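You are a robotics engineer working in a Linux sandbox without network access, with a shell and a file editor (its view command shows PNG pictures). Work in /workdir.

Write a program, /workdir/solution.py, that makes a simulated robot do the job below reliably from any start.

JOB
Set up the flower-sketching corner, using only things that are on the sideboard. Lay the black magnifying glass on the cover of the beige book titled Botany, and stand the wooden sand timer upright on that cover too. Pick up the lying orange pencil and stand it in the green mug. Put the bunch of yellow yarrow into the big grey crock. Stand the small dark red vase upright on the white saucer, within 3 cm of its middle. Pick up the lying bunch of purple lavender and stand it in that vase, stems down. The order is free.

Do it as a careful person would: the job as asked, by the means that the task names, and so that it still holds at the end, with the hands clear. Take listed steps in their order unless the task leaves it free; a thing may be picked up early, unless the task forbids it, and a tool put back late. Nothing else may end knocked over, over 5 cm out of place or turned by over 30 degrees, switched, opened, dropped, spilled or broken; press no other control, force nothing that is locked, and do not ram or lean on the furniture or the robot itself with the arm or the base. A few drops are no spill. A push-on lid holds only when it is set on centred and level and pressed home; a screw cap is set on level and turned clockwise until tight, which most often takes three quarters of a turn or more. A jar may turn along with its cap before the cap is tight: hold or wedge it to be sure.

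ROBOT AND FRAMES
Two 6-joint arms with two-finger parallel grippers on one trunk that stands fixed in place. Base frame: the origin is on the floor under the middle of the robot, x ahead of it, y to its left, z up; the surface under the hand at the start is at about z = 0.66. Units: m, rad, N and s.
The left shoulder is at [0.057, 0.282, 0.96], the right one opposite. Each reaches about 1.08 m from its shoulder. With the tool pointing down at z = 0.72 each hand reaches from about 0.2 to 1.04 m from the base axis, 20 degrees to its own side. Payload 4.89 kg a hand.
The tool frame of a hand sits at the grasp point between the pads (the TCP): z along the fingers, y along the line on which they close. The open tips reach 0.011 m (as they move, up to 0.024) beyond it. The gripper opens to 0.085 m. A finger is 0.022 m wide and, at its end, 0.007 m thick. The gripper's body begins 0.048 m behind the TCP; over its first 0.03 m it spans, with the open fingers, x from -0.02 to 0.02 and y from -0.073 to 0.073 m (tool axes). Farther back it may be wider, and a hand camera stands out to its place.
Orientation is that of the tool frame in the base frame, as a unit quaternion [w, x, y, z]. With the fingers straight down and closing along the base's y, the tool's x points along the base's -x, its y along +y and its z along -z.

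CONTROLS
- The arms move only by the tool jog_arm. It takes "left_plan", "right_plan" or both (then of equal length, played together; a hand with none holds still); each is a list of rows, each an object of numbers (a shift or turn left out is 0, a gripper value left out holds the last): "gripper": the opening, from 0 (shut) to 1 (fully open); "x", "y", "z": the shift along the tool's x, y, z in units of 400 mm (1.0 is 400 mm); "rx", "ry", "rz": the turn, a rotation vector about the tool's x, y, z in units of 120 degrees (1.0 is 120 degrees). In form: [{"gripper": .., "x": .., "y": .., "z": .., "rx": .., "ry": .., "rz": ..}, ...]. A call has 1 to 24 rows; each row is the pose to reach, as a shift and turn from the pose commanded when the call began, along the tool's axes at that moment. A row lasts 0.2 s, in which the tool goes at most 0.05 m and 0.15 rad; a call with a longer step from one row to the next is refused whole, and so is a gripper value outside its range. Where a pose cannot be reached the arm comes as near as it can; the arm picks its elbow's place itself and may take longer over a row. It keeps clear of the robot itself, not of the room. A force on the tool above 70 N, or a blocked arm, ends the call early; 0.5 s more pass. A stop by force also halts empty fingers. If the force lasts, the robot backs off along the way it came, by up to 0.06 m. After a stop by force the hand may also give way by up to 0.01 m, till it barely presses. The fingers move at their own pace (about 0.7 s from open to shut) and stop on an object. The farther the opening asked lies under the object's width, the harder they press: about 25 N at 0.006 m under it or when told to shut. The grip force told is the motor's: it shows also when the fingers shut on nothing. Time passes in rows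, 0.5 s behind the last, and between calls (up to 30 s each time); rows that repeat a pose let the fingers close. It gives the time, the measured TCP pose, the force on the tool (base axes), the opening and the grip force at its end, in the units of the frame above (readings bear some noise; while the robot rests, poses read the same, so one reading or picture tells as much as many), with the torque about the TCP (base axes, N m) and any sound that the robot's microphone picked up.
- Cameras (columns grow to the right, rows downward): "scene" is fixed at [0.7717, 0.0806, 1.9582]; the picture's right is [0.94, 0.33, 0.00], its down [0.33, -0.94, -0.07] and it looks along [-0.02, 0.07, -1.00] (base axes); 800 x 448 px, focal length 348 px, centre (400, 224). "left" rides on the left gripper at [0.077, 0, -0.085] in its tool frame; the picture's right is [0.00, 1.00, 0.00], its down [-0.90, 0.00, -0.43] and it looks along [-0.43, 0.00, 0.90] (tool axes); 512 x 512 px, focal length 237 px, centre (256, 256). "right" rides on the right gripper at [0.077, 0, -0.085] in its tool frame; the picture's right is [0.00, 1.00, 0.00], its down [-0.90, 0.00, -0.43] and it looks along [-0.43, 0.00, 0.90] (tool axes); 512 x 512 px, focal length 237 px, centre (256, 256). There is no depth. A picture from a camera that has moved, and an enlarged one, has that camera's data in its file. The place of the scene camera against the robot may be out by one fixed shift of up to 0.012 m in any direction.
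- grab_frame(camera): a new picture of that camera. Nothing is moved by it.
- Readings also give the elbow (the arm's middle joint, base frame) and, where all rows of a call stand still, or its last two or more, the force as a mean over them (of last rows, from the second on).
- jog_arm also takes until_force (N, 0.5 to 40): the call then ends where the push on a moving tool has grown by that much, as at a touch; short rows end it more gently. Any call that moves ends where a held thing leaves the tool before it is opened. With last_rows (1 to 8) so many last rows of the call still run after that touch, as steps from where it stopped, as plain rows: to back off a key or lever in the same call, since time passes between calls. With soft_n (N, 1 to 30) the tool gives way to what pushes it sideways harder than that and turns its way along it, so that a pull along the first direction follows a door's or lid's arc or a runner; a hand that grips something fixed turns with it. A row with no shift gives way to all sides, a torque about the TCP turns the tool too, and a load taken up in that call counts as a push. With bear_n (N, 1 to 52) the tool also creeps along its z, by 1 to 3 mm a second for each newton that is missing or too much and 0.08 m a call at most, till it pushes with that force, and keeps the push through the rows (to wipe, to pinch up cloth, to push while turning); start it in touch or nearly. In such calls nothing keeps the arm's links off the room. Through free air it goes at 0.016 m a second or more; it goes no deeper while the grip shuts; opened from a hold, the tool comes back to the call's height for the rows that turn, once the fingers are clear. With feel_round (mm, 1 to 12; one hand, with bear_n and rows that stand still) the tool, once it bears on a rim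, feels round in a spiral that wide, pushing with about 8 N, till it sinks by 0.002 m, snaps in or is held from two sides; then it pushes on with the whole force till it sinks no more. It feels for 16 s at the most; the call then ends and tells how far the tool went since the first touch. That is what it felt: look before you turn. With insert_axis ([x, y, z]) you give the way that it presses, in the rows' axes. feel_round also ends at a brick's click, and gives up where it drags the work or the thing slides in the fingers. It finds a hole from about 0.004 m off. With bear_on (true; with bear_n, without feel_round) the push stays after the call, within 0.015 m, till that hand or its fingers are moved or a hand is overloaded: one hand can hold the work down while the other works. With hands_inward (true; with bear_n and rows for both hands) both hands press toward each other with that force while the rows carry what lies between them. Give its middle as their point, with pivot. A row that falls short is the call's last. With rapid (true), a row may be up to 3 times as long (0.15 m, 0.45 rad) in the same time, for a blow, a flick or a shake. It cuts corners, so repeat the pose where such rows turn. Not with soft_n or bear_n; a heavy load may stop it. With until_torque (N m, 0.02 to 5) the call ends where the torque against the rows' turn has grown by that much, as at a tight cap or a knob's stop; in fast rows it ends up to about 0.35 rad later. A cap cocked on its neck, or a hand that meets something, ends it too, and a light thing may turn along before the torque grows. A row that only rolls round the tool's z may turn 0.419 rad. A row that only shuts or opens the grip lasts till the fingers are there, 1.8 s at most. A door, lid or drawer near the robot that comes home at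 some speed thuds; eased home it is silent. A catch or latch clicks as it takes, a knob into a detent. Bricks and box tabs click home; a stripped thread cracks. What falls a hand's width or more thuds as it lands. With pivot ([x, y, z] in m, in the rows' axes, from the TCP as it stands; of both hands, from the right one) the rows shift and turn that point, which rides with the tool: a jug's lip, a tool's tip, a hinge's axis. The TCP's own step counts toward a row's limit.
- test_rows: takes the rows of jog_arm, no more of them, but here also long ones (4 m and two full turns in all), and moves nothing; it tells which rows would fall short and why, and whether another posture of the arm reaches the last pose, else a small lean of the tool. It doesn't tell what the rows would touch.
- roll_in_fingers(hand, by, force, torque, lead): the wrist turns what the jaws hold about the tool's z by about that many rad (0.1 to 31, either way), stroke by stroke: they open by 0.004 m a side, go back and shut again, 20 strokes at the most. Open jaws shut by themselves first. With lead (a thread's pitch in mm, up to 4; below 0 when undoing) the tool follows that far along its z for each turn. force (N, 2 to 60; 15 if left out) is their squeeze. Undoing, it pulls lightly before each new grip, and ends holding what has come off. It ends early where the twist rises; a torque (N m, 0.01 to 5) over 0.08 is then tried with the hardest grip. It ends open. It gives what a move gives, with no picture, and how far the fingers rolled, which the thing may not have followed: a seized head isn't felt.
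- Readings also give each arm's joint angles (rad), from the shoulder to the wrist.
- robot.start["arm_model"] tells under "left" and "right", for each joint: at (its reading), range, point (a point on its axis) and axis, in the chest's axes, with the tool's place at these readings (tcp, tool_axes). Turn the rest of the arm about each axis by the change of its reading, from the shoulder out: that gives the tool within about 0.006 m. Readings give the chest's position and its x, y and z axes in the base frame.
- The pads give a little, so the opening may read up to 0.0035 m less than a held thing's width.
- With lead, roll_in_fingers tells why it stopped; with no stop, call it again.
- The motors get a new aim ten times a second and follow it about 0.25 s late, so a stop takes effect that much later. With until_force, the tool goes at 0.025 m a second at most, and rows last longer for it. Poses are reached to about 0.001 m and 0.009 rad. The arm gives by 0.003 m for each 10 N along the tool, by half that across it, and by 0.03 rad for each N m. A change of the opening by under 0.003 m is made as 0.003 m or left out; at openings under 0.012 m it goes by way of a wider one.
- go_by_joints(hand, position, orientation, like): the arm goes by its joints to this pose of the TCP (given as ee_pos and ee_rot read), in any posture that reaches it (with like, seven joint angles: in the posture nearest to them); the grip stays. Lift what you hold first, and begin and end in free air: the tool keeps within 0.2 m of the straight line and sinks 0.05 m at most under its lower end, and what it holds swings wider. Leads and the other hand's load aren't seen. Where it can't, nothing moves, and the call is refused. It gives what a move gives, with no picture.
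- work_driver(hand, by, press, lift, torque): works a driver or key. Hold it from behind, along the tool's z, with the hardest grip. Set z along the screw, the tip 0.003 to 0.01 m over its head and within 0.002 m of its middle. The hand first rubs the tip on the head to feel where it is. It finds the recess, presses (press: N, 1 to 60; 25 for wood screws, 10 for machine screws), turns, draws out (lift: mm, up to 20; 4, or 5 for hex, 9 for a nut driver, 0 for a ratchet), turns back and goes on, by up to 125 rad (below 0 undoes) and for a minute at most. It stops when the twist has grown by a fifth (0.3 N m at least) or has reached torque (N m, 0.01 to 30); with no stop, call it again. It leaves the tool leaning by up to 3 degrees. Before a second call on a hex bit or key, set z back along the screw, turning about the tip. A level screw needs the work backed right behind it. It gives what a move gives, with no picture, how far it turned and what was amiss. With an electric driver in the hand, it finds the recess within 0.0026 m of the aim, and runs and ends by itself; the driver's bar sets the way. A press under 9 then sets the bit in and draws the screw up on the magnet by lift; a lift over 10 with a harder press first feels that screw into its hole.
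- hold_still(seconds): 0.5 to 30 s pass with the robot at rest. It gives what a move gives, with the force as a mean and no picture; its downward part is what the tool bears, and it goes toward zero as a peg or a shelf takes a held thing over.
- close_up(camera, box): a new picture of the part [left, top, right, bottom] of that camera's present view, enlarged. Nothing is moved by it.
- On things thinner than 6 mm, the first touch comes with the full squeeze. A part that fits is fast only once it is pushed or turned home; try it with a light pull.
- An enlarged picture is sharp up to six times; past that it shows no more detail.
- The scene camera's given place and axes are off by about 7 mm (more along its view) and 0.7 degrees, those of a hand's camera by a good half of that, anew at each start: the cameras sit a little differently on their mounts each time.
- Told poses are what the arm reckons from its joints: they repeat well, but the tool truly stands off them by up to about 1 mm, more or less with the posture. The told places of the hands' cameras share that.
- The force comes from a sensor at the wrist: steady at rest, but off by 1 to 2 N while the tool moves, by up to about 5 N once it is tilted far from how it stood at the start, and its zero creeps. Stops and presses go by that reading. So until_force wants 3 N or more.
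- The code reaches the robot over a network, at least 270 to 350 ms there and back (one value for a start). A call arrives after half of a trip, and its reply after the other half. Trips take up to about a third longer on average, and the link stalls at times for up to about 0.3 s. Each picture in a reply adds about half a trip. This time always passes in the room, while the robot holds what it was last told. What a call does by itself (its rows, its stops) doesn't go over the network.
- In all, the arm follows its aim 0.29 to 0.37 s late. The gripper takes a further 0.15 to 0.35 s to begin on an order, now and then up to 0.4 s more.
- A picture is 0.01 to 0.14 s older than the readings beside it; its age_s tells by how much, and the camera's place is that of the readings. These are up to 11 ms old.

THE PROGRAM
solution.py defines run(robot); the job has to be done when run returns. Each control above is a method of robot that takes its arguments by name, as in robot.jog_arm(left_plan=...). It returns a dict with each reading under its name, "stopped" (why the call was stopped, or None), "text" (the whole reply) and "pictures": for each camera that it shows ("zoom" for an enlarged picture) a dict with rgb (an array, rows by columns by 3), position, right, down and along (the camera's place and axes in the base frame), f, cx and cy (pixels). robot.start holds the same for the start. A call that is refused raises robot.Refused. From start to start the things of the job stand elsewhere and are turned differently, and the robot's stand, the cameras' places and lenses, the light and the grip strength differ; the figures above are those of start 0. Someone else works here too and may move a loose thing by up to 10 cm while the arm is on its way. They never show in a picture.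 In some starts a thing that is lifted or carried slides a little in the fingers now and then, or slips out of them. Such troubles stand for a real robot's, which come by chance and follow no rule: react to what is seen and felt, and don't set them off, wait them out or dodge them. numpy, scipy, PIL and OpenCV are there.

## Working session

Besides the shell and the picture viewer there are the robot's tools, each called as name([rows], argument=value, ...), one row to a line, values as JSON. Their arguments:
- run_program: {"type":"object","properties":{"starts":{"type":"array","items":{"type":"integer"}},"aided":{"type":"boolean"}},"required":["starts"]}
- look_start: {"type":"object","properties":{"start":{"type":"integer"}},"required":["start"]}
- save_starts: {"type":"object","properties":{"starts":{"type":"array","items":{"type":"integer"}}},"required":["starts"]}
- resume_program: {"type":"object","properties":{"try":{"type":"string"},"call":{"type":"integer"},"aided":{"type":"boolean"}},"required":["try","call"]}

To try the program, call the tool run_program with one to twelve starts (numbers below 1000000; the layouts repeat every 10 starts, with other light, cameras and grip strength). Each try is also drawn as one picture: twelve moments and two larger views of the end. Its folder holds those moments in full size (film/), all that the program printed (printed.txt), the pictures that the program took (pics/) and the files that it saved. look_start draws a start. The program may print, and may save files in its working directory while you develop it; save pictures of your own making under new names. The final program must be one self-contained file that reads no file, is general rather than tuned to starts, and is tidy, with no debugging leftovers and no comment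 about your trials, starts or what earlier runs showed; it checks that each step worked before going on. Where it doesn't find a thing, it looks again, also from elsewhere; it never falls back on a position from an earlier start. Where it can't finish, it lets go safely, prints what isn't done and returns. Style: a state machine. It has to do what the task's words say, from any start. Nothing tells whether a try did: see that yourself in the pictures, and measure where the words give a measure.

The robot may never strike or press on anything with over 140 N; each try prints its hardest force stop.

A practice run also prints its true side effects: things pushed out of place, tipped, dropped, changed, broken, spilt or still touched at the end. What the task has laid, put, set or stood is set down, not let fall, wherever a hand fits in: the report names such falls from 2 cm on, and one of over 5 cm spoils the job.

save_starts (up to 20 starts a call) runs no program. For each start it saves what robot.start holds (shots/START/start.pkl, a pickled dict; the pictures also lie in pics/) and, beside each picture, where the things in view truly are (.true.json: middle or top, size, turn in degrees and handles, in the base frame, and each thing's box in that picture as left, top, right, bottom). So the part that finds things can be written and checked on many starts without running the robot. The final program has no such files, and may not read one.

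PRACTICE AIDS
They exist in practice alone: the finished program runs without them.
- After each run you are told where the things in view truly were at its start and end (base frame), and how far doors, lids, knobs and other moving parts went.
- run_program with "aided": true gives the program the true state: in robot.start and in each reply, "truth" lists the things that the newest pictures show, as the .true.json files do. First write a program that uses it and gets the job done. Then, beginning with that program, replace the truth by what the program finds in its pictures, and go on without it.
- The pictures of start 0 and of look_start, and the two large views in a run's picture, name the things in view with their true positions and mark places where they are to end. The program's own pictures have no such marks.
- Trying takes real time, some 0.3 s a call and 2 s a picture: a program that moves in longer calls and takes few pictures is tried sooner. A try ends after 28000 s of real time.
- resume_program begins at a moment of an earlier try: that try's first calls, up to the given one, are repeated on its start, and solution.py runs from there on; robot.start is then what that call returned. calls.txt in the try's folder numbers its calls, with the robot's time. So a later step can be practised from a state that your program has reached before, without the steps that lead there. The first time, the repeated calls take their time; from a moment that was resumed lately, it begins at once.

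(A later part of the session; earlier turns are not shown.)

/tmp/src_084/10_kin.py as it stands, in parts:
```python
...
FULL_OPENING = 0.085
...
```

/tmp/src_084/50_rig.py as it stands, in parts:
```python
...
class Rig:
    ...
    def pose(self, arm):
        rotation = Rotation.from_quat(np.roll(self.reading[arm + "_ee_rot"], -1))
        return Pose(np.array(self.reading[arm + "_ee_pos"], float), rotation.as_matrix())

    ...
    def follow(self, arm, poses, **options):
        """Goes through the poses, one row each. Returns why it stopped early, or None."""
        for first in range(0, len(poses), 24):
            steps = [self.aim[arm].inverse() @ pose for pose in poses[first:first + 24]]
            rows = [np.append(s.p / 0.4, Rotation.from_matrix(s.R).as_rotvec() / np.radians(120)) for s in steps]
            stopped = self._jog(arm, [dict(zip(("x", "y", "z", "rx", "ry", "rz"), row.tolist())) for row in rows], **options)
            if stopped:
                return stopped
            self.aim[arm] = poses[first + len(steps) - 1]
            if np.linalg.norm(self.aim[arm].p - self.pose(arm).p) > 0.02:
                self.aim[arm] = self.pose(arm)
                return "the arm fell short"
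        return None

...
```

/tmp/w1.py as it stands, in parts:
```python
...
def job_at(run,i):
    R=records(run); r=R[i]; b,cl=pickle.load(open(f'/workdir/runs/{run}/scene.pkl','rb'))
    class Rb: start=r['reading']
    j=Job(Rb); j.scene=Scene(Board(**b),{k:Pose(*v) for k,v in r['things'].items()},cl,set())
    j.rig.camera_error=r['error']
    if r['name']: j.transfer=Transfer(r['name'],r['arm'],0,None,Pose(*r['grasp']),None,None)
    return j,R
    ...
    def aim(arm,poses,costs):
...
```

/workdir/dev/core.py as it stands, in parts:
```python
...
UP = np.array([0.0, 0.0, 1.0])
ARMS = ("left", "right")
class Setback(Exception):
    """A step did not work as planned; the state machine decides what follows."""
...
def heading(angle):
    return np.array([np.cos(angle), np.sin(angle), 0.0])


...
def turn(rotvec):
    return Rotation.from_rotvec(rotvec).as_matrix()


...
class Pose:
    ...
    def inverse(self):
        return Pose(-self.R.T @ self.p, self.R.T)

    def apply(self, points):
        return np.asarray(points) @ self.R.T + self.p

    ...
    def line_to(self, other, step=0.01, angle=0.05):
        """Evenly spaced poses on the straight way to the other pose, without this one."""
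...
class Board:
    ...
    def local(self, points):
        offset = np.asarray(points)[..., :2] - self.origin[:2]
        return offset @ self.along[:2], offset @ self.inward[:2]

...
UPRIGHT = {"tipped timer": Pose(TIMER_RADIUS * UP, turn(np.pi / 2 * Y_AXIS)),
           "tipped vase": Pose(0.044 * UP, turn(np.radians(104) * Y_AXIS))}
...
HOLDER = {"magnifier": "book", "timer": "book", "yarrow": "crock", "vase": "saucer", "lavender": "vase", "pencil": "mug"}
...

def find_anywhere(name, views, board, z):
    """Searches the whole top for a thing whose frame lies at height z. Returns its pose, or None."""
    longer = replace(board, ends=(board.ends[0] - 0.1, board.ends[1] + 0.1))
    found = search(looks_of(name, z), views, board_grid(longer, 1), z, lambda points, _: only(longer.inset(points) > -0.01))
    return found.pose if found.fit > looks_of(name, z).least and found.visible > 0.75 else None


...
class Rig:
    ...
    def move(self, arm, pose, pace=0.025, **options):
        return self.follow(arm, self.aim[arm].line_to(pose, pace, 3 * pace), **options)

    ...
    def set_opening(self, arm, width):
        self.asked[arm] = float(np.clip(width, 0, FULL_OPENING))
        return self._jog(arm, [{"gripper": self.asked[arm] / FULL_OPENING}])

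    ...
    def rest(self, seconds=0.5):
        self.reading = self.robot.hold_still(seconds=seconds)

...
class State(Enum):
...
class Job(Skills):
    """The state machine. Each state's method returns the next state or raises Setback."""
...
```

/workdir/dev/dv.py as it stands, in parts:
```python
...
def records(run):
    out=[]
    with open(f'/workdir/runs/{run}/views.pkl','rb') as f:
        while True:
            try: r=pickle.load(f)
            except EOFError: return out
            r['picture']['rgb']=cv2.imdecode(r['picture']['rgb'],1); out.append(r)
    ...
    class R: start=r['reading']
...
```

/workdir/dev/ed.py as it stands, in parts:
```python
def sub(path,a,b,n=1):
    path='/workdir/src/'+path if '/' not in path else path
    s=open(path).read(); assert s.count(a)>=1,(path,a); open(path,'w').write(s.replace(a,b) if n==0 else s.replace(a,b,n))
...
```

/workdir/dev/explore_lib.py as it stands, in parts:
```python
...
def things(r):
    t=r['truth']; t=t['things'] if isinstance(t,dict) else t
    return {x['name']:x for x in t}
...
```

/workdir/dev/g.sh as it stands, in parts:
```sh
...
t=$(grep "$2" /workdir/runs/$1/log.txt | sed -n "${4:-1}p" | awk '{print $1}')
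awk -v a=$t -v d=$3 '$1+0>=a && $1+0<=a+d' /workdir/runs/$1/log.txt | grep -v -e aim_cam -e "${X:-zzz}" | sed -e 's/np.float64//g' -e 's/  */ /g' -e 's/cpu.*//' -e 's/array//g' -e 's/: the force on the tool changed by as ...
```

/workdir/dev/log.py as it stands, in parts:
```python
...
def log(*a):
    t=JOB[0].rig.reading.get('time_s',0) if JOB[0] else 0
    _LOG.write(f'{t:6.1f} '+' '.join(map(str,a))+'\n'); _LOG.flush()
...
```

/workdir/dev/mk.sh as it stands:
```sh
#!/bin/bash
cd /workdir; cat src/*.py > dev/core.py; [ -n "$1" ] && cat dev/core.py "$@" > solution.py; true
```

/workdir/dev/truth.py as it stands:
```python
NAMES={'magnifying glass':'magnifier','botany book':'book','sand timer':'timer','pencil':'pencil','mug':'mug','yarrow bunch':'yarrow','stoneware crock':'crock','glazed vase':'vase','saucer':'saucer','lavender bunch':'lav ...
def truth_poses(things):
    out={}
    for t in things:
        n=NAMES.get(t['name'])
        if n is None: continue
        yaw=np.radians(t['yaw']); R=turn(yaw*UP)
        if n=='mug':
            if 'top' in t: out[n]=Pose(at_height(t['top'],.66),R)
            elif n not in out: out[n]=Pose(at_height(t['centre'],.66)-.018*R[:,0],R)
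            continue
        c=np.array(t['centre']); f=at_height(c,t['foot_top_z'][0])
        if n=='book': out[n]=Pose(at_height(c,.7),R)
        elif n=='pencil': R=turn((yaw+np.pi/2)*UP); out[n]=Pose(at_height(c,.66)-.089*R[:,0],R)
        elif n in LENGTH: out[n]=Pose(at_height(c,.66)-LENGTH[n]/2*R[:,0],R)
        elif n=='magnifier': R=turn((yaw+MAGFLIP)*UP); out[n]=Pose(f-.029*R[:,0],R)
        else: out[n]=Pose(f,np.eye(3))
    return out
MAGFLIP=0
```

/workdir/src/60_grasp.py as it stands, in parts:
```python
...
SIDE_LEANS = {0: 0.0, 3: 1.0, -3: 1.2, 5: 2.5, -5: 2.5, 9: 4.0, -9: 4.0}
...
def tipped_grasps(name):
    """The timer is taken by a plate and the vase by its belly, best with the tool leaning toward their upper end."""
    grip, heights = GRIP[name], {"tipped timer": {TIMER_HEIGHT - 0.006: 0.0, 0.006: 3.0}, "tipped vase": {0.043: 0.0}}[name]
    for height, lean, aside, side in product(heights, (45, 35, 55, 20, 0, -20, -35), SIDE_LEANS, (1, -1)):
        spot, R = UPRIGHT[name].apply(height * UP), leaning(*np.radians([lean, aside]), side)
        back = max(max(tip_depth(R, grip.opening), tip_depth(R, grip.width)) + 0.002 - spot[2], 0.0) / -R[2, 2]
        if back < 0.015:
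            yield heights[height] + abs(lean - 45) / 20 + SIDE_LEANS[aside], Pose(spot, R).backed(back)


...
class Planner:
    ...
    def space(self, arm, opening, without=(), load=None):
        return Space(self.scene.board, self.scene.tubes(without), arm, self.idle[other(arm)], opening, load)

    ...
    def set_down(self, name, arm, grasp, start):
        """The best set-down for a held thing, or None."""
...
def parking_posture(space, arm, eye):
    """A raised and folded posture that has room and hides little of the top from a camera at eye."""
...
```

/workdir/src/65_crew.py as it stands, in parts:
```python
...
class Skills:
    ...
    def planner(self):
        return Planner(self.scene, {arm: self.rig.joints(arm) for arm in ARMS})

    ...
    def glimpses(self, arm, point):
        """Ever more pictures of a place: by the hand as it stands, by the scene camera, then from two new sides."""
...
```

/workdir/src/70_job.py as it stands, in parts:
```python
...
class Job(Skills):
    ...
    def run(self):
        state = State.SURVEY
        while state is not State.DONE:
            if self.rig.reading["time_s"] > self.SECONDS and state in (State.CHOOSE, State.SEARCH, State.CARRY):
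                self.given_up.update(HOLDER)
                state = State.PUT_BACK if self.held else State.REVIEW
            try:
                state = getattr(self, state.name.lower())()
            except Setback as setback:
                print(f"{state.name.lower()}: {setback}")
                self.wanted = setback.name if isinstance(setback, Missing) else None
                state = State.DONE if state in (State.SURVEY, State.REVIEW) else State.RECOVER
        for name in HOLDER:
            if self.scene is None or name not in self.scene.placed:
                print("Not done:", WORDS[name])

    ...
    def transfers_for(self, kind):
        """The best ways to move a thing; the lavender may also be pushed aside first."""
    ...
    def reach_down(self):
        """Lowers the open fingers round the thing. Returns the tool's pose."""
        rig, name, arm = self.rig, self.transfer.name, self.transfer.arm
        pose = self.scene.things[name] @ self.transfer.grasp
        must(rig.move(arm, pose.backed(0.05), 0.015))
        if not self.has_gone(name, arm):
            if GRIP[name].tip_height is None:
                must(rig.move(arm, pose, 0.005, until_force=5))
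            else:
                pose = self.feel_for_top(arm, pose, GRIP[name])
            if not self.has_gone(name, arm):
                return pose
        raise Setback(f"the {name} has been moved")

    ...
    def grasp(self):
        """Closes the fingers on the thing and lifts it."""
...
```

```bash
cd /workdir; cat > /tmp/x12.py <<'EOF'
DROPPED=set()
_sv=Job.survey
def _sv2(s):
    r=_sv(s)
    for n in list(HOLDER):
        if n not in ('timer','vase'): HOLDER.pop(n)
    return r
Job.survey=_sv2
_gr=Job.grasp
def _gr2(s):
    r=_gr(s); n,arm=s.transfer.name,s.transfer.arm
    if n in ('timer','vase') and n not in DROPPED:
        DROPPED.add(n); T=s.rig.aim[arm]; a=s.rig.strength*7.3
        s.rig.move(arm,Pose(T.p,turn((0.3 if n=='timer' else 0.07)*heading(a))@T.R),0.02)
        s.rig.set_opening(arm,0.06); s.rig.rest(1.0); raise Setback('dropped on purpose')
    return r
Job.grasp=_gr2
_ch=Job.choose
def _ch2(s):
    for n in DROPPED:
        if n in s.scene.things and n not in s.given_up: s.given_up.add(n); log('SAY stands',n,s.scene.things[n].p,[(v['centre'],v['tilt']) for k,v in TRUTH.items() if NAMES.get(k)==n])
    return _ch(s)
Job.choose=_ch2
Job.review=lambda s: State.DONE
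Job.SECONDS=400
def print(*a): log('SAY',*a)
EOF
bash dev/mk.sh dev/truth.py dev/log.py /tmp/x12.py
```

```text
(no output)
```

run_program(starts=[70,71,72,73,74,75,76,77,78,79,61,66], aided=true)

```text
start 70: the program ran to its end; ended at 285 s after 123 calls; force stops 0; side effects: none; picture: runs/086_start70/film.png
truly, at the start (base frame, m): magnifying glass middle [0.772, 0.004, 0.664], turned 54.0 degrees; botany book middle [0.773, -0.237, 0.696], turned -36.0 degrees; sand timer middle [0.727, 0.198, 0.7], turned 89.0 degrees; pencil middle [0.276, 0.162, 0.664], turned 45.0 degrees; mug top [0.371, 0.572, 0.667], turned -111.0 degrees; yarrow bunch middle [0.435, 0.211, 0.678], turned -49.0 degrees; stoneware crock middle [0.969, -0.066, 0.779], turned 126.0 degrees; glazed vase middle [0.616, 0.067, 0.715], turned 80.0 degrees; saucer middle [0.489, -0.094, 0.669], turned -133.0 degrees; lavender bunch middle [0.525, 0.402, 0.671], turned 161.0 degrees
truly, at the end (base frame, m): magnifying glass middle [0.772, 0.004, 0.664], turned 54.0 degrees; botany book middle [0.773, -0.237, 0.696], turned -36.0 degrees; sand timer middle [0.442, 0.337, 0.7], turned 10.0 degrees; pencil middle [0.276, 0.162, 0.664], turned 45.0 degrees; mug top [0.371, 0.572, 0.667], turned -111.0 degrees; yarrow bunch middle [0.435, 0.211, 0.678], turned -49.0 degrees; stoneware crock middle [0.969, -0.066, 0.779], turned 126.0 degrees; glazed vase middle [0.626, -0.07, 0.715], turned -153.0 degrees; saucer middle [0.489, -0.094, 0.669], turned -133.0 degrees; lavender bunch middle [0.525, 0.402, 0.671], turned 161.0 degrees; red vase top [0.626, -0.07, 0.665], turned -153.0 degrees
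truly, parts that move: right sideboard door turns from 0 (shut) to 100 (open) degrees: 0 at the start, 0 to 0 on the way, 0 at the end; middle sideboard door turns from 0 (shut) to 100 (open) degrees: 0 at the start, 0 to 0 on the way, 0 at the end

start 71: the program ran to its end; ended at 201 s after 88 calls; force stops 0; side effects: red vase was dropped, not set down; glazed vase was let fall 6 cm into its place; picture: runs/086_start71/film.png
truly, at the start (base frame, m): magnifying glass middle [0.595, -0.245, 0.664], turned 53.0 degrees; botany book middle [0.773, -0.308, 0.696], turned -36.0 degrees; sand timer middle [0.749, 0.071, 0.7], turned 141.0 degrees; pencil middle [0.276, 0.091, 0.664], turned 45.0 degrees; mug top [0.484, 0.394, 0.667], turned -175.0 degrees; yarrow bunch middle [0.435, 0.14, 0.678], turned -49.0 degrees; stoneware crock middle [0.902, -0.113, 0.779], turned -45.0 degrees; glazed vase middle [0.791, 0.004, 0.715], turned -107.0 degrees; saucer middle [0.504, -0.127, 0.669], turned 92.0 degrees; lavender bunch middle [0.6, 0.255, 0.671], turned 138.0 degrees
truly, at the end (base frame, m): magnifying glass middle [0.595, -0.245, 0.664], turned 53.0 degrees; botany book middle [0.773, -0.308, 0.696], turned -36.0 degrees; sand timer middle [0.67, -0.073, 0.7], turned -132.0 degrees; pencil middle [0.276, 0.091, 0.664], turned 45.0 degrees; yarrow bunch middle [0.435, 0.14, 0.678], turned -49.0 degrees; stoneware crock middle [0.927, -0.159, 0.779], turned -45.0 degrees; glazed vase middle [0.788, 0.002, 0.715], turned -109.0 degrees; saucer middle [0.504, -0.127, 0.669], turned 92.0 degrees; lavender bunch middle [0.6, 0.255, 0.671], turned 138.0 degrees; red vase top [0.788, 0.002, 0.665], turned -109.0 degrees

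start 72: the program ran to its end; ended at 102 s after 39 calls; force stops 0; side effects: sand timer tipped; sand timer was dropped, not set down; sand timer was let fall 8 cm into its place; picture: runs/086_start72/film.png
truly, at the start (base frame, m): magnifying glass middle [0.609, -0.114, 0.664], turned 29.0 degrees; botany book middle [0.809, -0.272, 0.696], turned -36.0 degrees; sand timer middle [0.742, 0.152, 0.7], turned -59.0 degrees; pencil middle [0.312, 0.127, 0.664], turned 45.0 degrees; mug top [0.604, 0.356, 0.667], turned 152.0 degrees; yarrow bunch middle [0.471, 0.176, 0.678], turned -49.0 degrees; stoneware crock middle [0.989, -0.078, 0.779], turned 47.0 degrees; glazed vase middle [0.7, 0.021, 0.715], turned 92.0 degrees; saucer middle [0.545, -0.01, 0.669], turned -45.0 degrees; lavender bunch middle [0.582, 0.224, 0.671], turned -45.0 degrees; red vase top [0.7, 0.021, 0.665], turned 92.0 degrees
truly, at the end (base frame, m): magnifying glass middle [0.609, -0.114, 0.664], turned 29.0 degrees; botany book middle [0.809, -0.272, 0.696], turned -36.0 degrees; sand timer middle [0.716, 0.099, 0.677], turned -34.0 degrees; pencil middle [0.312, 0.127, 0.664], turned 45.0 degrees; mug top [0.604, 0.356, 0.667], turned 152.0 degrees; yarrow bunch middle [0.471, 0.176, 0.678], turned -49.0 degrees; stoneware crock middle [0.989, -0.078, 0.779], turned 47.0 degrees; glazed vase middle [0.7, 0.021, 0.715], turned 92.0 degrees; saucer middle [0.545, -0.01, 0.669], turned -45.0 degrees; lavender bunch middle [0.582, 0.224, 0.671], turned -45.0 degrees; mug middle [0.588, 0.365, 0.707], turned 152.0 degrees; tea plant book middle [0.809, -0.272, 0.687], turned -45.0 degrees; field notebook middle [0.809, -0.272, 0.677], turned -44.0 degrees
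CRASH .n+=1; r=f(**k); _truth(r)
              ~^^^^^
           ~~~~~~~~~~~~^^
Refused: row 1 steps farther than a row can; nothing moved

start 73: the program ran to its end; ended at 210 s after 91 calls; force stops 0; side effects: red vase tipped; red vase was dropped, not set down; glazed vase was let fall 10 cm into its place; picture: runs/086_start73/film.png
truly, at the start (base frame, m): magnifying glass middle [0.676, -0.168, 0.664], turned -132.0 degrees; botany book middle [0.809, -0.343, 0.696], turned -36.0 degrees; sand timer middle [0.652, -0.032, 0.7], turned -114.0 degrees; pencil middle [0.312, 0.056, 0.664], turned 45.0 degrees; mug top [0.452, 0.363, 0.667], turned 151.0 degrees; yarrow bunch middle [0.471, 0.105, 0.678], turned -49.0 degrees; stoneware crock middle [0.938, -0.148, 0.779], turned -45.0 degrees; glazed vase middle [0.779, 0.105, 0.715], turned 58.0 degrees; saucer middle [0.503, -0.156, 0.669], turned -63.0 degrees; lavender bunch middle [0.624, 0.198, 0.671], turned 127.0 degrees; red vase top [0.779, 0.105, 0.665], turned 58.0 degrees
truly, at the end (base frame, m): magnifying glass middle [0.676, -0.168, 0.664], turned -132.0 degrees; botany book middle [0.809, -0.343, 0.696], turned -36.0 degrees; sand timer middle [0.348, 0.135, 0.7], turned -55.0 degrees; pencil middle [0.312, 0.056, 0.664], turned 45.0 degrees; mug top [0.452, 0.363, 0.667], turned 151.0 degrees; yarrow bunch middle [0.471, 0.105, 0.678], turned -49.0 degrees; stoneware crock middle [0.938, -0.148, 0.779], turned -45.0 degrees; glazed vase middle [0.737, 0.202, 0.688], turned 8.0 degrees; saucer middle [0.503, -0.156, 0.669], turned -63.0 degrees; lavender bunch middle [0.624, 0.198, 0.671], turned 127.0 degrees; red vase top [0.755, 0.158, 0.705],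 turned 8.0 degrees

start 74: the program ran to its end; ended at 231 s after 97 calls; force stops 0; side effects: sand timer tipped; red vase tipped; red vase was dropped, not set down; sand timer was dropped, not set down; cut lavender was dragged, not carried; sand timer was let fall 9 cm into its place; picture: runs/086_start74/film.png
truly, at the start (base frame, m): magnifying glass middle [0.525, -0.178, 0.664], turned 170.0 degrees; botany book middle [0.738, -0.272, 0.696], turned -36.0 degrees; sand timer middle [0.791, 0.07, 0.7], turned 2.0 degrees; pencil middle [0.241, 0.127, 0.664], turned 45.0 degrees; mug top [0.476, 0.414, 0.667], turned -138.0 degrees; yarrow bunch middle [0.4, 0.176, 0.678], turned -49.0 degrees; stoneware crock middle [0.867, -0.077, 0.779], turned -45.0 degrees; glazed vase middle [0.636, 0.108, 0.715], turned 106.0 degrees; saucer middle [0.541, 0.005, 0.669], turned -64.0 degrees; lavender bunch middle [0.518, 0.228, 0.671], turned -52.0 degrees
truly, at the end (base frame, m): magnifying glass middle [0.525, -0.178, 0.664], turned 170.0 degrees; botany book middle [0.738, -0.272, 0.696], turned -36.0 degrees; sand timer middle [0.793, 0.135, 0.672], turned 116.0 degrees; pencil middle [0.241, 0.127, 0.664], turned 45.0 degrees; mug top [0.476, 0.414, 0.667], turned -138.0 degrees; yarrow bunch middle [0.4, 0.176, 0.678], turned -49.0 degrees; stoneware crock middle [0.867, -0.077, 0.779], turned -45.0 degrees; glazed vase middle [0.548, 0.108, 0.691], turned 107.0 degrees; saucer middle [0.541, 0.005, 0.669], turned -64.0 degrees; lavender bunch middle [0.494, 0.246, 0.671], turned -48.0 degrees; red vase top [0.597, 0.115, 0.703], turned 107.0 degrees

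start 75: the program ran to its end; ended at 336 s after 143 calls; force stops 0; side effects: none; picture: runs/086_start75/film.png
truly, at the start (base frame, m): magnifying glass middle [0.42, -0.177, 0.664], turned -146.0 degrees; botany book middle [0.479, -0.415, 0.696], turned -81.0 degrees; sand timer middle [0.699, -0.134, 0.7], turned -176.0 degrees; pencil middle [0.41, 0.219, 0.664], turned 0.0 degrees; mug top [0.768, 0.438, 0.667], turned 170.0 degrees; yarrow bunch middle [0.557, 0.141, 0.678], turned -94.0 degrees; stoneware crock middle [0.708, -0.368, 0.779], turned -90.0 degrees; glazed vase middle [0.597, -0.21, 0.715], turned 13.0 degrees; saucer middle [0.575, -0.063, 0.669], turned 164.0 degrees; lavender bunch middle [0.764, 0.052, 0.671], turned 115.0 degrees; red vase top [0.597, -0.21, 0.665], turned 13.0 degrees
truly, at the end (base frame, m): magnifying glass middle [0.42, -0.177, 0.664], turned -146.0 degrees; botany book middle [0.479, -0.415, 0.696], turned -81.0 degrees; sand timer middle [0.49, 0.316, 0.7], turned -153.0 degrees; pencil middle [0.41, 0.219, 0.664], turned 0.0 degrees; mug top [0.768, 0.438, 0.667], turned 170.0 degrees; yarrow bunch middle [0.557, 0.141, 0.678], turned -94.0 degrees; stoneware crock middle [0.708, -0.368, 0.779], turned -90.0 degrees; glazed vase middle [0.652, 0.249, 0.715], turned 45.0 degrees; saucer middle [0.577, -0.065, 0.669], turned 164.0 degrees; lavender bunch middle [0.764, 0.052, 0.671], turned 115.0 degrees; red vase top [0.652, 0.249, 0.665], turned 45.0 degrees

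start 76: the program ran to its end; ended at 374 s after 159 calls; force stops 0; side effects: none; picture: runs/086_start76/film.png
truly, at the start (base frame, m): magnifying glass middle [0.467, -0.169, 0.664], turned 126.0 degrees; botany book middle [0.738, -0.272, 0.696], turned -36.0 degrees; sand timer middle [0.68, 0.204, 0.7], turned 46.0 degrees; pencil middle [0.241, 0.127, 0.664], turned 45.0 degrees; mug top [0.36, 0.435, 0.667], turned 14.0 degrees; yarrow bunch middle [0.4, 0.176, 0.678], turned -49.0 degrees; stoneware crock middle [0.867, -0.077, 0.779], turned -45.0 degrees; glazed vase middle [0.733, 0.033, 0.715], turned -32.0 degrees; saucer middle [0.525, -0.052, 0.669], turned -142.0 degrees; lavender bunch middle [0.535, 0.198, 0.671], turned 139.0 degrees
truly, at the end (base frame, m): magnifying glass middle [0.467, -0.169, 0.664], turned 126.0 degrees; botany book middle [0.738, -0.272, 0.696], turned -36.0 degrees; sand timer middle [0.393, 0.315, 0.7], turned 28.0 degrees; pencil middle [0.241, 0.127, 0.664], turned 45.0 degrees; mug top [0.36, 0.435, 0.667], turned 14.0 degrees; yarrow bunch middle [0.4, 0.176, 0.678], turned -49.0 degrees; stoneware crock middle [0.867, -0.077, 0.779], turned -45.0 degrees; glazed vase middle [0.69, 0.018, 0.715], turned 171.0 degrees; saucer middle [0.525, -0.052, 0.669], turned -142.0 degrees; lavender bunch middle [0.535, 0.198, 0.671], turned 139.0 degrees; red vase top [0.69, 0.018, 0.665], turned 171.0 degrees
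truly, parts that move: right sideboard door turns from 0 (shut) to 100 (open) degrees: 0 at the start, 0 to 0 on the way, 0 at the end

start 77: the program ran to its end; ended at 266 s after 115 calls; force stops 0; side effects: sand timer tipped; sand timer was let fall 5 cm into its place; picture: runs/086_start77/film.png
truly, at the start (base frame, m): magnifying glass middle [0.691, -0.131, 0.664], turned 42.0 degrees; botany book middle [0.809, -0.343, 0.696], turned -36.0 degrees; sand timer middle [0.569, -0.001, 0.7], turned 66.0 degrees; pencil middle [0.312, 0.056, 0.664], turned 45.0 degrees; mug top [0.429, 0.415, 0.667], turned -77.0 degrees; yarrow bunch middle [0.471, 0.105, 0.678], turned -49.0 degrees; stoneware crock middle [0.938, -0.148, 0.779], turned -45.0 degrees; glazed vase middle [0.747, 0.082, 0.715], turned -53.0 degrees; saucer middle [0.45, -0.11, 0.669], turned -65.0 degrees; lavender bunch middle [0.609, 0.2, 0.671], turned 125.0 degrees; red vase top [0.747, 0.082, 0.665], turned -53.0 degrees
truly, at the end (base frame, m): magnifying glass middle [0.691, -0.131, 0.664], turned 42.0 degrees; botany book middle [0.809, -0.343, 0.696], turned -36.0 degrees; sand timer middle [0.508, 0.032, 0.704], turned 65.0 degrees; pencil middle [0.312, 0.056, 0.664], turned 45.0 degrees; mug top [0.429, 0.415, 0.667], turned -77.0 degrees; yarrow bunch middle [0.467, 0.107, 0.678], turned -50.0 degrees; stoneware crock middle [0.938, -0.148, 0.779], turned -45.0 degrees; glazed vase middle [0.653, -0.057, 0.715], turned -114.0 degrees; saucer middle [0.45, -0.11, 0.669], turned -65.0 degrees; lavender bunch middle [0.606, 0.197, 0.671], turned 122.0 degrees; red vase top [0.653, -0.057, 0.665], turned -114.0 degrees

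start 78: the program ran to its end; ended at 170 s after 71 calls; force stops 0; side effects: sand timer tipped; red vase tipped; red vase was dropped, not set down; sand timer was dropped, not set down; sand timer was let fall 9 cm into its place; glazed vase was let fall 10 cm into its place; picture: runs/086_start78/film.png
truly, at the start (base frame, m): magnifying glass middle [0.691, -0.126, 0.664], turned 154.0 degrees; botany book middle [0.809, -0.272, 0.696], turned -36.0 degrees; sand timer middle [0.879, 0.053, 0.7], turned 141.0 degrees; pencil middle [0.312, 0.127, 0.664], turned 45.0 degrees; mug top [0.443, 0.47, 0.667], turned 152.0 degrees; yarrow bunch middle [0.471, 0.176, 0.678], turned -49.0 degrees; stoneware crock middle [0.938, -0.077, 0.779], turned -45.0 degrees; glazed vase middle [0.788, 0.003, 0.715], turned 177.0 degrees; saucer middle [0.561, -0.022, 0.669], turned 129.0 degrees; lavender bunch middle [0.702, 0.225, 0.671], turned -25.0 degrees
truly, at the end (base frame, m): magnifying glass middle [0.691, -0.126, 0.664], turned 154.0 degrees; botany book middle [0.809, -0.272, 0.696], turned -36.0 degrees; sand timer middle [0.936, 0.046, 0.677], turned 55.0 degrees; pencil middle [0.312, 0.127, 0.664], turned 45.0 degrees; mug top [0.443, 0.47, 0.667], turned 152.0 degrees; yarrow bunch middle [0.471, 0.176, 0.678], turned -49.0 degrees; stoneware crock middle [0.938, -0.077, 0.779], turned -45.0 degrees; glazed vase middle [0.872, 0.095, 0.688], turned 118.0 degrees; saucer middle [0.561, -0.022, 0.669], turned 129.0 degrees; lavender bunch middle [0.702, 0.225, 0.671], turned -25.0 degrees; red vase top [0.839, 0.06, 0.704], turned 118.0 degrees

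start 79: the program ran to its end; ended at 293 s after 122 calls; force stops 0; side effects: none; picture: runs/086_start79/film.png
truly, at the start (base frame, m): magnifying glass middle [0.431, -0.107, 0.664], turned 144.0 degrees; botany book middle [0.773, -0.308, 0.696], turned -36.0 degrees; sand timer middle [0.704, 0.071, 0.7], turned 149.0 degrees; pencil middle [0.276, 0.091, 0.664], turned 45.0 degrees; mug top [0.39, 0.442, 0.667], turned 39.0 degrees; yarrow bunch middle [0.435, 0.14, 0.678], turned -49.0 degrees; stoneware crock middle [0.902, -0.113, 0.779], turned -45.0 degrees; glazed vase middle [0.775, -0.01, 0.715], turned -84.0 degrees; saucer middle [0.552, -0.066, 0.669], turned -48.0 degrees; lavender bunch middle [0.616, 0.25, 0.671], turned -76.0 degrees
truly, at the end (base frame, m): magnifying glass middle [0.431, -0.107, 0.664], turned 144.0 degrees; botany book middle [0.773, -0.308, 0.696], turned -36.0 degrees; sand timer middle [0.314, 0.169, 0.7], turned 42.0 degrees; pencil middle [0.276, 0.091, 0.664], turned 45.0 degrees; mug top [0.39, 0.442, 0.667], turned 39.0 degrees; yarrow bunch middle [0.435, 0.14, 0.678], turned -49.0 degrees; stoneware crock middle [0.902, -0.113, 0.779], turned -45.0 degrees; glazed vase middle [0.619, 0.094, 0.715], turned -108.0 degrees; saucer middle [0.552, -0.066, 0.669], turned -48.0 degrees; lavender bunch middle [0.616, 0.25, 0.671], turned -76.0 degrees
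truly, parts that move: right sideboard door turns from 0 (shut) to 100 (open) degrees: 0 at the start, 0 to 0 on the way, 0 at the end; middle sideboard door turns from 0 (shut) to 100 (open) degrees: 0 at the start, 0 to 0 on the way, 0 at the end

start 61: the program ran to its end; ended at 207 s after 90 calls; force stops 0; side effects: sand timer was dropped, not set down; sand timer was let fall 7 cm into its place; picture: runs/086_start61/film.png
truly, at the start (base frame, m): magnifying glass middle [0.595, -0.245, 0.664], turned 53.0 degrees; botany book middle [0.773, -0.308, 0.696], turned -36.0 degrees; sand timer middle [0.749, 0.071, 0.7], turned 141.0 degrees; pencil middle [0.276, 0.091, 0.664], turned 45.0 degrees; mug top [0.484, 0.394, 0.667], turned -175.0 degrees; yarrow bunch middle [0.435, 0.14, 0.678], turned -49.0 degrees; stoneware crock middle [0.902, -0.113, 0.779], turned -45.0 degrees; glazed vase middle [0.791, 0.004, 0.715], turned -107.0 degrees; saucer middle [0.504, -0.127, 0.669], turned 92.0 degrees; lavender bunch middle [0.6, 0.255, 0.671], turned 138.0 degrees; red vase top [0.791, 0.004, 0.665], turned -107.0 degrees
truly, at the end (base frame, m): magnifying glass middle [0.595, -0.245, 0.664], turned 53.0 degrees; botany book middle [0.773, -0.308, 0.696], turned -36.0 degrees; sand timer middle [0.747, 0.056, 0.7], turned 128.0 degrees; pencil middle [0.276, 0.091, 0.664], turned 45.0 degrees; mug top [0.484, 0.394, 0.667], turned -175.0 degrees; yarrow bunch middle [0.435, 0.14, 0.678], turned -49.0 degrees; stoneware crock middle [0.902, -0.113, 0.779], turned -45.0 degrees; glazed vase middle [0.669, -0.072, 0.715], turned 56.0 degrees; saucer middle [0.504, -0.127, 0.669], turned 92.0 degrees; lavender bunch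 middle [0.6, 0.255, 0.671], turned 138.0 degrees; red vase top [0.669, -0.072, 0.665], turned 56.0 degrees

start 66: the program ran to its end; ended at 423 s after 189 calls; force stops 0; side effects: sand timer was dropped, not set down; sand timer was let fall 7 cm into its place; glazed vase was let fall 3 cm into its place; picture: runs/086_start66/film.png
truly, at the start (base frame, m): magnifying glass middle [0.467, -0.169, 0.664], turned 126.0 degrees; botany book middle [0.738, -0.272, 0.696], turned -36.0 degrees; sand timer middle [0.68, 0.204, 0.7], turned 46.0 degrees; pencil middle [0.241, 0.127, 0.664], turned 45.0 degrees; mug top [0.36, 0.435, 0.667], turned 14.0 degrees; yarrow bunch middle [0.4, 0.176, 0.678], turned -49.0 degrees; stoneware crock middle [0.867, -0.077, 0.779], turned -45.0 degrees; glazed vase middle [0.733, 0.033, 0.715], turned -32.0 degrees; saucer middle [0.525, -0.052, 0.669], turned -142.0 degrees; lavender bunch middle [0.535, 0.198, 0.671], turned 139.0 degrees
truly, at the end (base frame, m): magnifying glass middle [0.467, -0.169, 0.664], turned 126.0 degrees; botany book middle [0.743, -0.271, 0.696], turned -36.0 degrees; sand timer middle [0.684, 0.212, 0.7], turned 36.0 degrees; pencil middle [0.241, 0.127, 0.664], turned 45.0 degrees; mug top [0.36, 0.435, 0.667], turned 14.0 degrees; yarrow bunch middle [0.4, 0.176, 0.678], turned -49.0 degrees; stoneware crock middle [0.867, -0.077, 0.779], turned -45.0 degrees; glazed vase middle [0.649, 0.061, 0.715], turned -42.0 degrees; saucer middle [0.525, -0.052, 0.669], turned -142.0 degrees; lavender bunch middle [0.535, 0.198, 0.671], turned 139.0 degrees; red vase top [0.649, 0.061, 0.665], turned -42.0 degrees
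truly, parts that move: right sideboard door turns from 0 (shut) to 100 (open) degrees: 0 at the start, 0 to 0 on the way, 0 at the end
```

```bash
cd /workdir; f(){ echo == $1; awk '/on purpose/{p=1} p' runs/086_start$1/log.txt | grep -e 'plan ' -e SAY -e 'see tipped.*anywh' -e 'end search' -e 'end put' -e ' lower' -e 'File "/' -e 'end grasp tipped' | grep -v robot_link | sed -E 's/np.float64//g; s/  */ /g; s/ cpu.*//; s/find_anywhere//; s/flip \S+ //; s/array.*//' | cut -c1-130; }; for s in 72 73 74 77 78 66; do f $s; done
```

```text
== 72
 99.9 SAY grasp: dropped on purpose
 101.1 end search ([0.716, 0.099, 0.677], -34.0, 90)
== 73
 98.9 SAY grasp: dropped on purpose
 109.0 see tipped timer #19x4 0.63/1.00 [0.64 0.006 0.66 ] 94 
 109.0 end search ([0.638, 0.046, 0.677], -175.0, 90)
 109.0 plan tipped timer right cost 4.3 lean 20 side 1.0 down [0.3576 0.1339 0.7404]
 157.2 lower ((-0.0074), 
 166.7 SAY stands timer [0.3488 0.1347 0.66 ] [([0.348, 0.135, 0.7], 0)]
 166.7 plan vase right cost 1.7 lean 20 side -1.0 down [ 0.5019 -0.1536 0.774 ]
 196.0 SAY grasp: dropped on purpose
 208.0 see tipped vase #33x4 0.53/1.00 [0.762 0.153 0.66 ] 119 
 208.0 end search ([0.737, 0.202, 0.688], 8.0, 109)
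 208.0 SAY Not done: the sand timer stands on the book
 208.0 SAY Not done: the vase stands on the saucer
== 74
 101.3 SAY grasp: dropped on purpose
 115.8 see tipped timer #19x4 0.35/1.00 [0.816 0.168 0.66 ] -132 
 115.8 see tipped timer #19x4 0.34/1.00 [0.75 0.117 0.7 ] 47 
 136.8 see tipped timer #22x7 0.30/1.00 [0.815 0.165 0.66 ] -133 
 136.8 see tipped timer #22x7 0.32/1.00 [ 0.694 -0.372 0.7 ] -134 
 162.9 see tipped timer #25x10 0.27/1.00 [0.767 0.115 0.66 ] 46 
 162.9 see tipped timer #25x10 0.23/1.00 [ 0.628 -0.259 0.7 ] 142 
 162.9 SAY the timer cannot be found
 162.9 end search ([0.793, 0.135, 0.672], 116.0, 101)
 162.9 plan vase right cost 0.4 lean 0 side -1.0 down [0.5403 0.0071 0.774 ]
 178.6 SAY grasp: the vase has been moved
 187.5 end search ([0.656, 0.155, 0.715], 108.0, 0)
 187.5 plan vase right cost 0.9 lean 0 side -1.0 down [0.5403 0.0071 0.774 ]
 216.2 SAY grasp: dropped on purpose
 228.8 see tipped vase #38x4 0.45/1.00 [0.599 0.114 0.66 ] -175 
 228.8 end search ([0.548, 0.108, 0.691], 107.0, 104)
 228.8 SAY Not done: the sand timer stands on the book
 228.8 SAY Not done: the vase stands on the saucer
== 77
 99.2 SAY grasp: dropped on purpose
 109.2 see tipped timer #19x4 0.54/1.00 [0.548 0.016 0.66 ] 156 
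 109.2 end search ([0.508, 0.032, 0.704], 65.0, 100)
 109.2 plan vase right cost 1.2 lean 0 side -1.0 down [ 0.4499 -0.1078 0.774 ]
 145.0 SAY grasp: dropped on purpose
 157.4 see tipped vase #26x4 0.50/1.00 [0.708 0.11 0.66 ] 104 
 157.4 end search ([0.693, 0.159, 0.691], -179.0, 104)
 157.4 plan tipped vase right cost 10.3 lean 0 side 1.0 down [0.7271 0.0076 0.6931]
 200.4 lower ((0.0003), 
 211.3 see tipped vase #35x4 0.48/1.00 [0.771 0.025 0.66 ] -154 
 211.3 plan tipped vase right cost 2.0 lean 35 side 1.0 down [ 0.6536 -0.0585 0.703 ]
 254.2 lower ((0.0021), 
 263.6 SAY stands vase [ 0.6531 -0.0573 0.66 ] [([0.653, -0.057, 0.715], 0)]
 263.6 SAY Not done: the sand timer stands on the book
 263.6 SAY Not done: the vase stands on the saucer
== 78
 103.2 SAY grasp: dropped on purpose
 116.8 see tipped timer #19x4 0.47/1.00 [0.905 0.067 0.66 ] -35 
 116.8 end search ([0.936, 0.046, 0.677], 55.0, 90)
 116.8 plan vase left cost 1.0 lean 0 side -1.0 down [ 0.5609 -0.0209 0.774 ]
 155.3 SAY grasp: dropped on purpose
 167.6 see tipped vase #26x4 0.53/1.00 [0.838 0.052 0.66 ] 52 
 167.6 end search ([0.872, 0.095, 0.688], 118.0, 109)
 167.6 SAY Not done: the sand timer stands on the book
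 167.6 SAY Not done: the vase stands on the saucer
== 66
 135.6 SAY grasp: dropped on purpose
 148.4 end search ([0.684, 0.212, 0.7], 36.0, 0)
 148.4 SAY stands timer [0.6837 0.2116 0.66 ] [([0.684, 0.212, 0.7], 0)]
 148.4 plan vase right cost 0.9 lean 0 side -1.0 down [ 0.5261 -0.0509 0.774 ]
 178.9 SAY grasp: dropped on purpose
 189.6 see tipped vase #33x4 0.49/1.00 [0.745 0.095 0.66 ] 73 
 189.6 end search ([0.762, 0.147, 0.688], -15.0, 112)
 189.6 plan tipped vase right cost 11.9 lean 20 side -1.0 down [ 0.6522 -0.028 0.6931]
 217.1 SAY grasp: the tipped vase has been moved
 232.2 see tipped vase #43x4 0.49/1.00 [0.744 0.096 0.66 ] 72 
 232.2 plan tipped vase right cost 12.3 lean 35 side -1.0 down [ 0.6522 -0.028 0.6931]
 254.2 SAY grasp: the tipped vase has been moved
 265.5 see tipped vase #51x4 0.49/1.00 [0.743 0.096 0.66 ] 71 
 265.5 plan tipped vase right cost 12.1 lean 35 side -1.0 down [ 0.6522 -0.028 0.6931]
 287.5 SAY grasp: the tipped vase has been moved
 302.8 see tipped vase #59x4 0.49/1.00 [0.743 0.096 0.66 ] 71 
 302.8 plan tipped vase right cost 12.2 lean 35 side 1.0 down [ 0.6522 -0.028 0.6931]
 351.7 lower ((0.0014), 
 363.6 see tipped vase #66x4 0.58/1.00 [0.684 0.003 0.66 ] -125 
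 363.6 plan tipped vase right cost 2.6 lean 35 side 1.0 down [0.6492 0.0613 0.703 ]
 411.6 lower ((0.0322), 
 423.1 SAY Not done: the sand timer stands on the book
 423.1 SAY Not done: the vase stands on the saucer
```

```bash
cd /workdir; grep -v robot_link runs/086_start72/log.txt | tail -32 | grep -v '\^' | cut -c1-150 | grep -v '^    [a-z]'; cat > /tmp/e7.py <<'EOF'
exec(open('/workdir/dev/ed.py').read())
sub('60_grasp.py','(45, 35, 55, 20, 0, -20, -35), SIDE_LEANS, (1, -1)):','(45, 35, 55, 20, 0, -20, -35), (0, 8, -8, 18, -18, 30, -30), (1, -1)):')
sub('60_grasp.py','abs(lean - 45) / 20 + SIDE_LEANS[aside], Pose','abs(lean - 45) / 20 + abs(aside) / 8, Pose')
sub('65_crew.py','''        pose = self.scene.things[name]
        for view in islice(self.glimpses(arm, pose.p), 2):''','''        pose = self.scene.things[name]
        for view in islice(self.glimpses(arm, pose.p), 0 if name in UPRIGHT else 2):''')
sub('50_rig.py','''        for first in range(0, len(poses), 24):''','''        poses = [row for a, b in zip([self.aim[arm]] + poses, poses) for row in a.line_to(b, 0.049, 0.147)]
        for first in range(0, len(poses), 24):''')
sub('50_rig.py','Goes through the poses, one row each.','Goes through the poses, each in one row unless it is too far for that.')
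sub('70_job.py','except Setback as setback:','except (Setback, self.rig.robot.Refused) as setback:')
EOF
python3 /tmp/e7.py; bash dev/mk.sh; cat > /tmp/t14.py <<'EOF'
exec(open('/workdir/dev/dv.py').read())
exec(open('/tmp/w1.py').read().split("if __name__")[0])
for s,kind,p,y in((73,'tipped vase',[0.762,0.153],119),(74,'tipped vase',[0.599,0.114],-175),(78,'tipped vase',[0.838,0.052],52),(78,'tipped timer',[0.905,0.067],-35),(66,'tipped vase',[0.745,0.095],73),(178,'tipped vase',[0.803,0.042],70)):
    run=f'086_start{s}' if s<100 else '085_start178'; R=records(run); j,_=job_at(run,len(R)-1); sc=j.scene
    for n in ('timer','vase','tipped timer')+(('tipped vase','magnifier','yarrow') if 'vase' in kind else ()): sc.things.pop(n,None)
    sc.things[kind]=Pose(np.array(p+[.66]),turn(np.radians(y)*UP)); j.name=kind.split()[-1]
    j.parking={a:parking_posture(j.planner().space(a,FULL_OPENING),a,np.array([.77,.08,1.96])) for a in ARMS}
    line=f'{s} {kind} uv{np.round(sc.board.local(sc.things[kind].apply([.04,0,0])),3)}'; t0=time.time()
    for _ in range(3):
        ts=j.transfers_for(kind)
        if not ts: line+=' NONE'; break
        t=ts[0]; P=sc.things[kind]=t.set_down.pose@t.grasp.inverse(); up=(P@UPRIGHT[kind]).R[2,2]>.9
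        line+=f" | {t.arm[0]} {t.cost:.1f} x{t.grasp.p[0]:.3f} lean {np.degrees(np.arcsin(-t.grasp.R[0,2])):.0f}/{np.degrees(np.arcsin(t.grasp.R[1,2])):.0f} {'UP' if up else 'lying'}"
        if up: break
    print(line,round(time.time()-t0,1))
EOF
python3 /tmp/t14.py; grep -n "def finger_balls" -B3 -A32 src/10_kin.py
```

```text
  File "solution.py", line 1837, in run
  File "solution.py", line 2275, in g
  File "solution.py", line 1923, in search
  File "solution.py", line 1710, in overview
  File "solution.py", line 1630, in park
  File "solution.py", line 1627, in go
  File "solution.py", line 1206, in travel
  File "solution.py", line 1188, in follow
  File "solution.py", line 1178, in _jog
  File "solution.py", line 2230, in g
Refused: row 1 steps farther than a row can; nothing moved

73 tipped vase uv[-0.392 -0.013] NONE 0.0
74 tipped vase uv[-0.319 -0.198] NONE 0.0
78 tipped vase uv[-0.553 -0.054] | l 12.6 x0.042 lean -20/-8 lying | l 1.9 x0.042 lean 35/0 UP 2.4
78 tipped timer uv[-0.634 -0.029] NONE 0.0
66 tipped vase uv[-0.443 -0.043] | r 11.0 x0.042 lean -20/-8 lying | r 4.3 x0.042 lean 20/0 UP 4.6
178 tipped vase uv[-0.525 -0.089] | r 10.8 x0.042 lean -20/0 lying | r 2.0 x0.042 lean 35/0 UP 2.9
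71-    return 0.024 - 0.013 * (opening / FULL_OPENING) ** 2
72-
73-
74:def finger_balls(opening):
75-    """Balls (x, y, z, radius) in the tool frame that cover the two pads."""
76-    tip, y = finger_reach(opening), opening / 2 + 0.004
77-    return np.array([(x, s * y, tip - back, 0.005) for s in (-1, 1) for x in (-0.0065, 0.0065)
78-                     for back in (0.005, 0.014, 0.024)])
79-
80-
81-def hand_balls(opening):
82-    """Balls in the tool frame that cover the gripper behind its pads, and the camera."""
83-    tip, y, part = finger_reach(opening), opening / 2, opening / FULL_OPENING
84-    balls = [(0, 0, z, 0.041) for z in (-0.105, -0.125, -0.15)]
85-    balls += [(0, -0.018, -0.078, 0.031), (0, 0.018, -0.078, 0.031)]
86-    balls += [(0.05, 0, -0.105, 0.018), (0.085, 0, -0.1, 0.031)]
87-    for s in (-1, 1):
88-        balls += [(0, s * (y + 0.008), tip - 0.033, 0.014), (0, s * (y + 0.012), tip - 0.046, 0.018),
89-                  (0, s * (0.034 + 0.022 * part), -0.043 - 0.008 * part, 0.019),
90-                  (0, s * (0.046 + 0.009 * part), -0.066 - 0.006 * part, 0.02), (0, s * 0.04, -0.085, 0.02)]
91-    return np.array(balls)
92-
93-
94-def link_balls(arm, chain):
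95-    """Centres and radii of balls that cover the links: first the upper arm and forearm, then the wrist."""
96-    inward, elbow, end, wrist = chain["inward"], chain["elbow"], chain["forearm_end"], chain["wrist"]
97-    base, link, z = shoulder(arm) + 0 * elbow, chain["link"], chain["R"][:, :, 2]
98-    rods = [(base - 0.1 * UP, base + 0.02 * UP, 0.068, 3), (base + 0.06 * inward, base + 0.15 * inward, 0.066, 2),
99-            (base + 0.138 * inward, elbow + 0.138 * inward, 0.055, 8), (elbow, elbow + 0.15 * inward, 0.066, 4),
100-            (elbow, end, 0.046, 9), (end - 0.025 * inward, end + 0.13 * inward, 0.047, 4),
101-            (wrist - 0.125 * link, wrist, 0.047, 4), (wrist - 0.025 * z, wrist + 0.06 * z, 0.047, 3)]
102-    centres = [a + k * (b - a) for a, b, _, n in rods for k in np.linspace(0, 1, n)]
103-    return np.stack(centres, axis=1), np.concatenate([[r] * n for _, _, r, n in rods])
104-
105-
106-def arm_balls(arm, q, opening=FULL_OPENING):
```

```bash
cd /workdir; cp dev/core.py solution.py; python3 -c "import solution"; grep -n '#' solution.py | grep -v -- '-----' | cut -c1-170; awk 'length>128{print FILENAME": "FNR": "length}' src/*.py
```

```text
109:WRIST_BEND = 0.22           # the least distance of the fifth joint from its singular angles
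224:BASE_BALLS, INNER_BALLS, MID_BALLS, LINK_BALLS = 5, 17, 26, 37      # where base, upper arm, forearm and wrist end
263:WALL_GAP = 0.024            # between the sideboard's back edge and the wall
657:# A standing thing's frame lies under its middle. A lying thing's frame lies on the top under its lower end (the
658:# magnifier's under its lens), with x along it. The book's frame lies in the middle of its cover, with y along it.
671:HEADS = np.array([0.193, -0.005, 0.02])     # the middle of the yarrow's flower heads
687:# A thing that cannot be taken to its place as it lies counts as a kind of its own, and is first moved to a free spot:
688:# a timer or a vase that has fallen over (UPRIGHT gives its standing frame), and lavender with no room round its heads.
754:# A feature turns a picture from above, with the size of its pixels, into values from 0 to 1.
857:# A shape gives the signed distance of points (x, y) from its border.
1149:LEAST_STEP, PAD_GIVE = 0.0031, 0.0007       # of the fingers' opening
1303:# Where along a lying thing the pads go, and the cost of each lean of the tool toward its upper end (degrees).
1352:    side_leans = [0] if name == "lavender" else SIDE_LEANS      # its flat heads slide out of pads that are not level
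1379:    # The hand does not fit into the crock. The yarrow goes in as deep as can be, with its heads short of the middle,
1380:    # since it slides off the finger tips as they open.
1570:SIGHT = unit([-0.15, 0.0, 1.0])         # the tool direction in which the fingers leave the camera a wide view
1814:LEEWAY = {"lavender": 0.002, "pencil": 0.008, "yarrow": 0.003}      # how far a lower end may be off as it goes in
1815:BEYOND = {"lavender": 0.003, "pencil": 0.016, "yarrow": 0.0}        # how far below its set-down a floor is felt for
1816:LEAST_DEPTH = {"lavender": 0.05, "pencil": 0.03, "yarrow": 0.02}    # how far above its set-down it may be let go
1822:    FAILURES, ATTEMPTS, SECONDS = 6, 10, 1000       # the first two count for each thing
1827:        self.name, self.transfer = None, None       # the thing that is being dealt with, and how
1828:        self.wanted = None                          # the thing to search for
src/30_view.py: 61: 131
src/35_things.py: 37: 129
src/40_find.py: 31: 132
src/40_find.py: 91: 131
src/40_find.py: 195: 129
src/40_find.py: 308: 137
src/60_grasp.py: 27: 129
src/60_grasp.py: 94: 141
src/60_grasp.py: 117: 129
src/60_grasp.py: 293: 132
src/65_crew.py: 54: 130
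src/65_crew.py: 64: 132
src/65_crew.py: 128: 138
```

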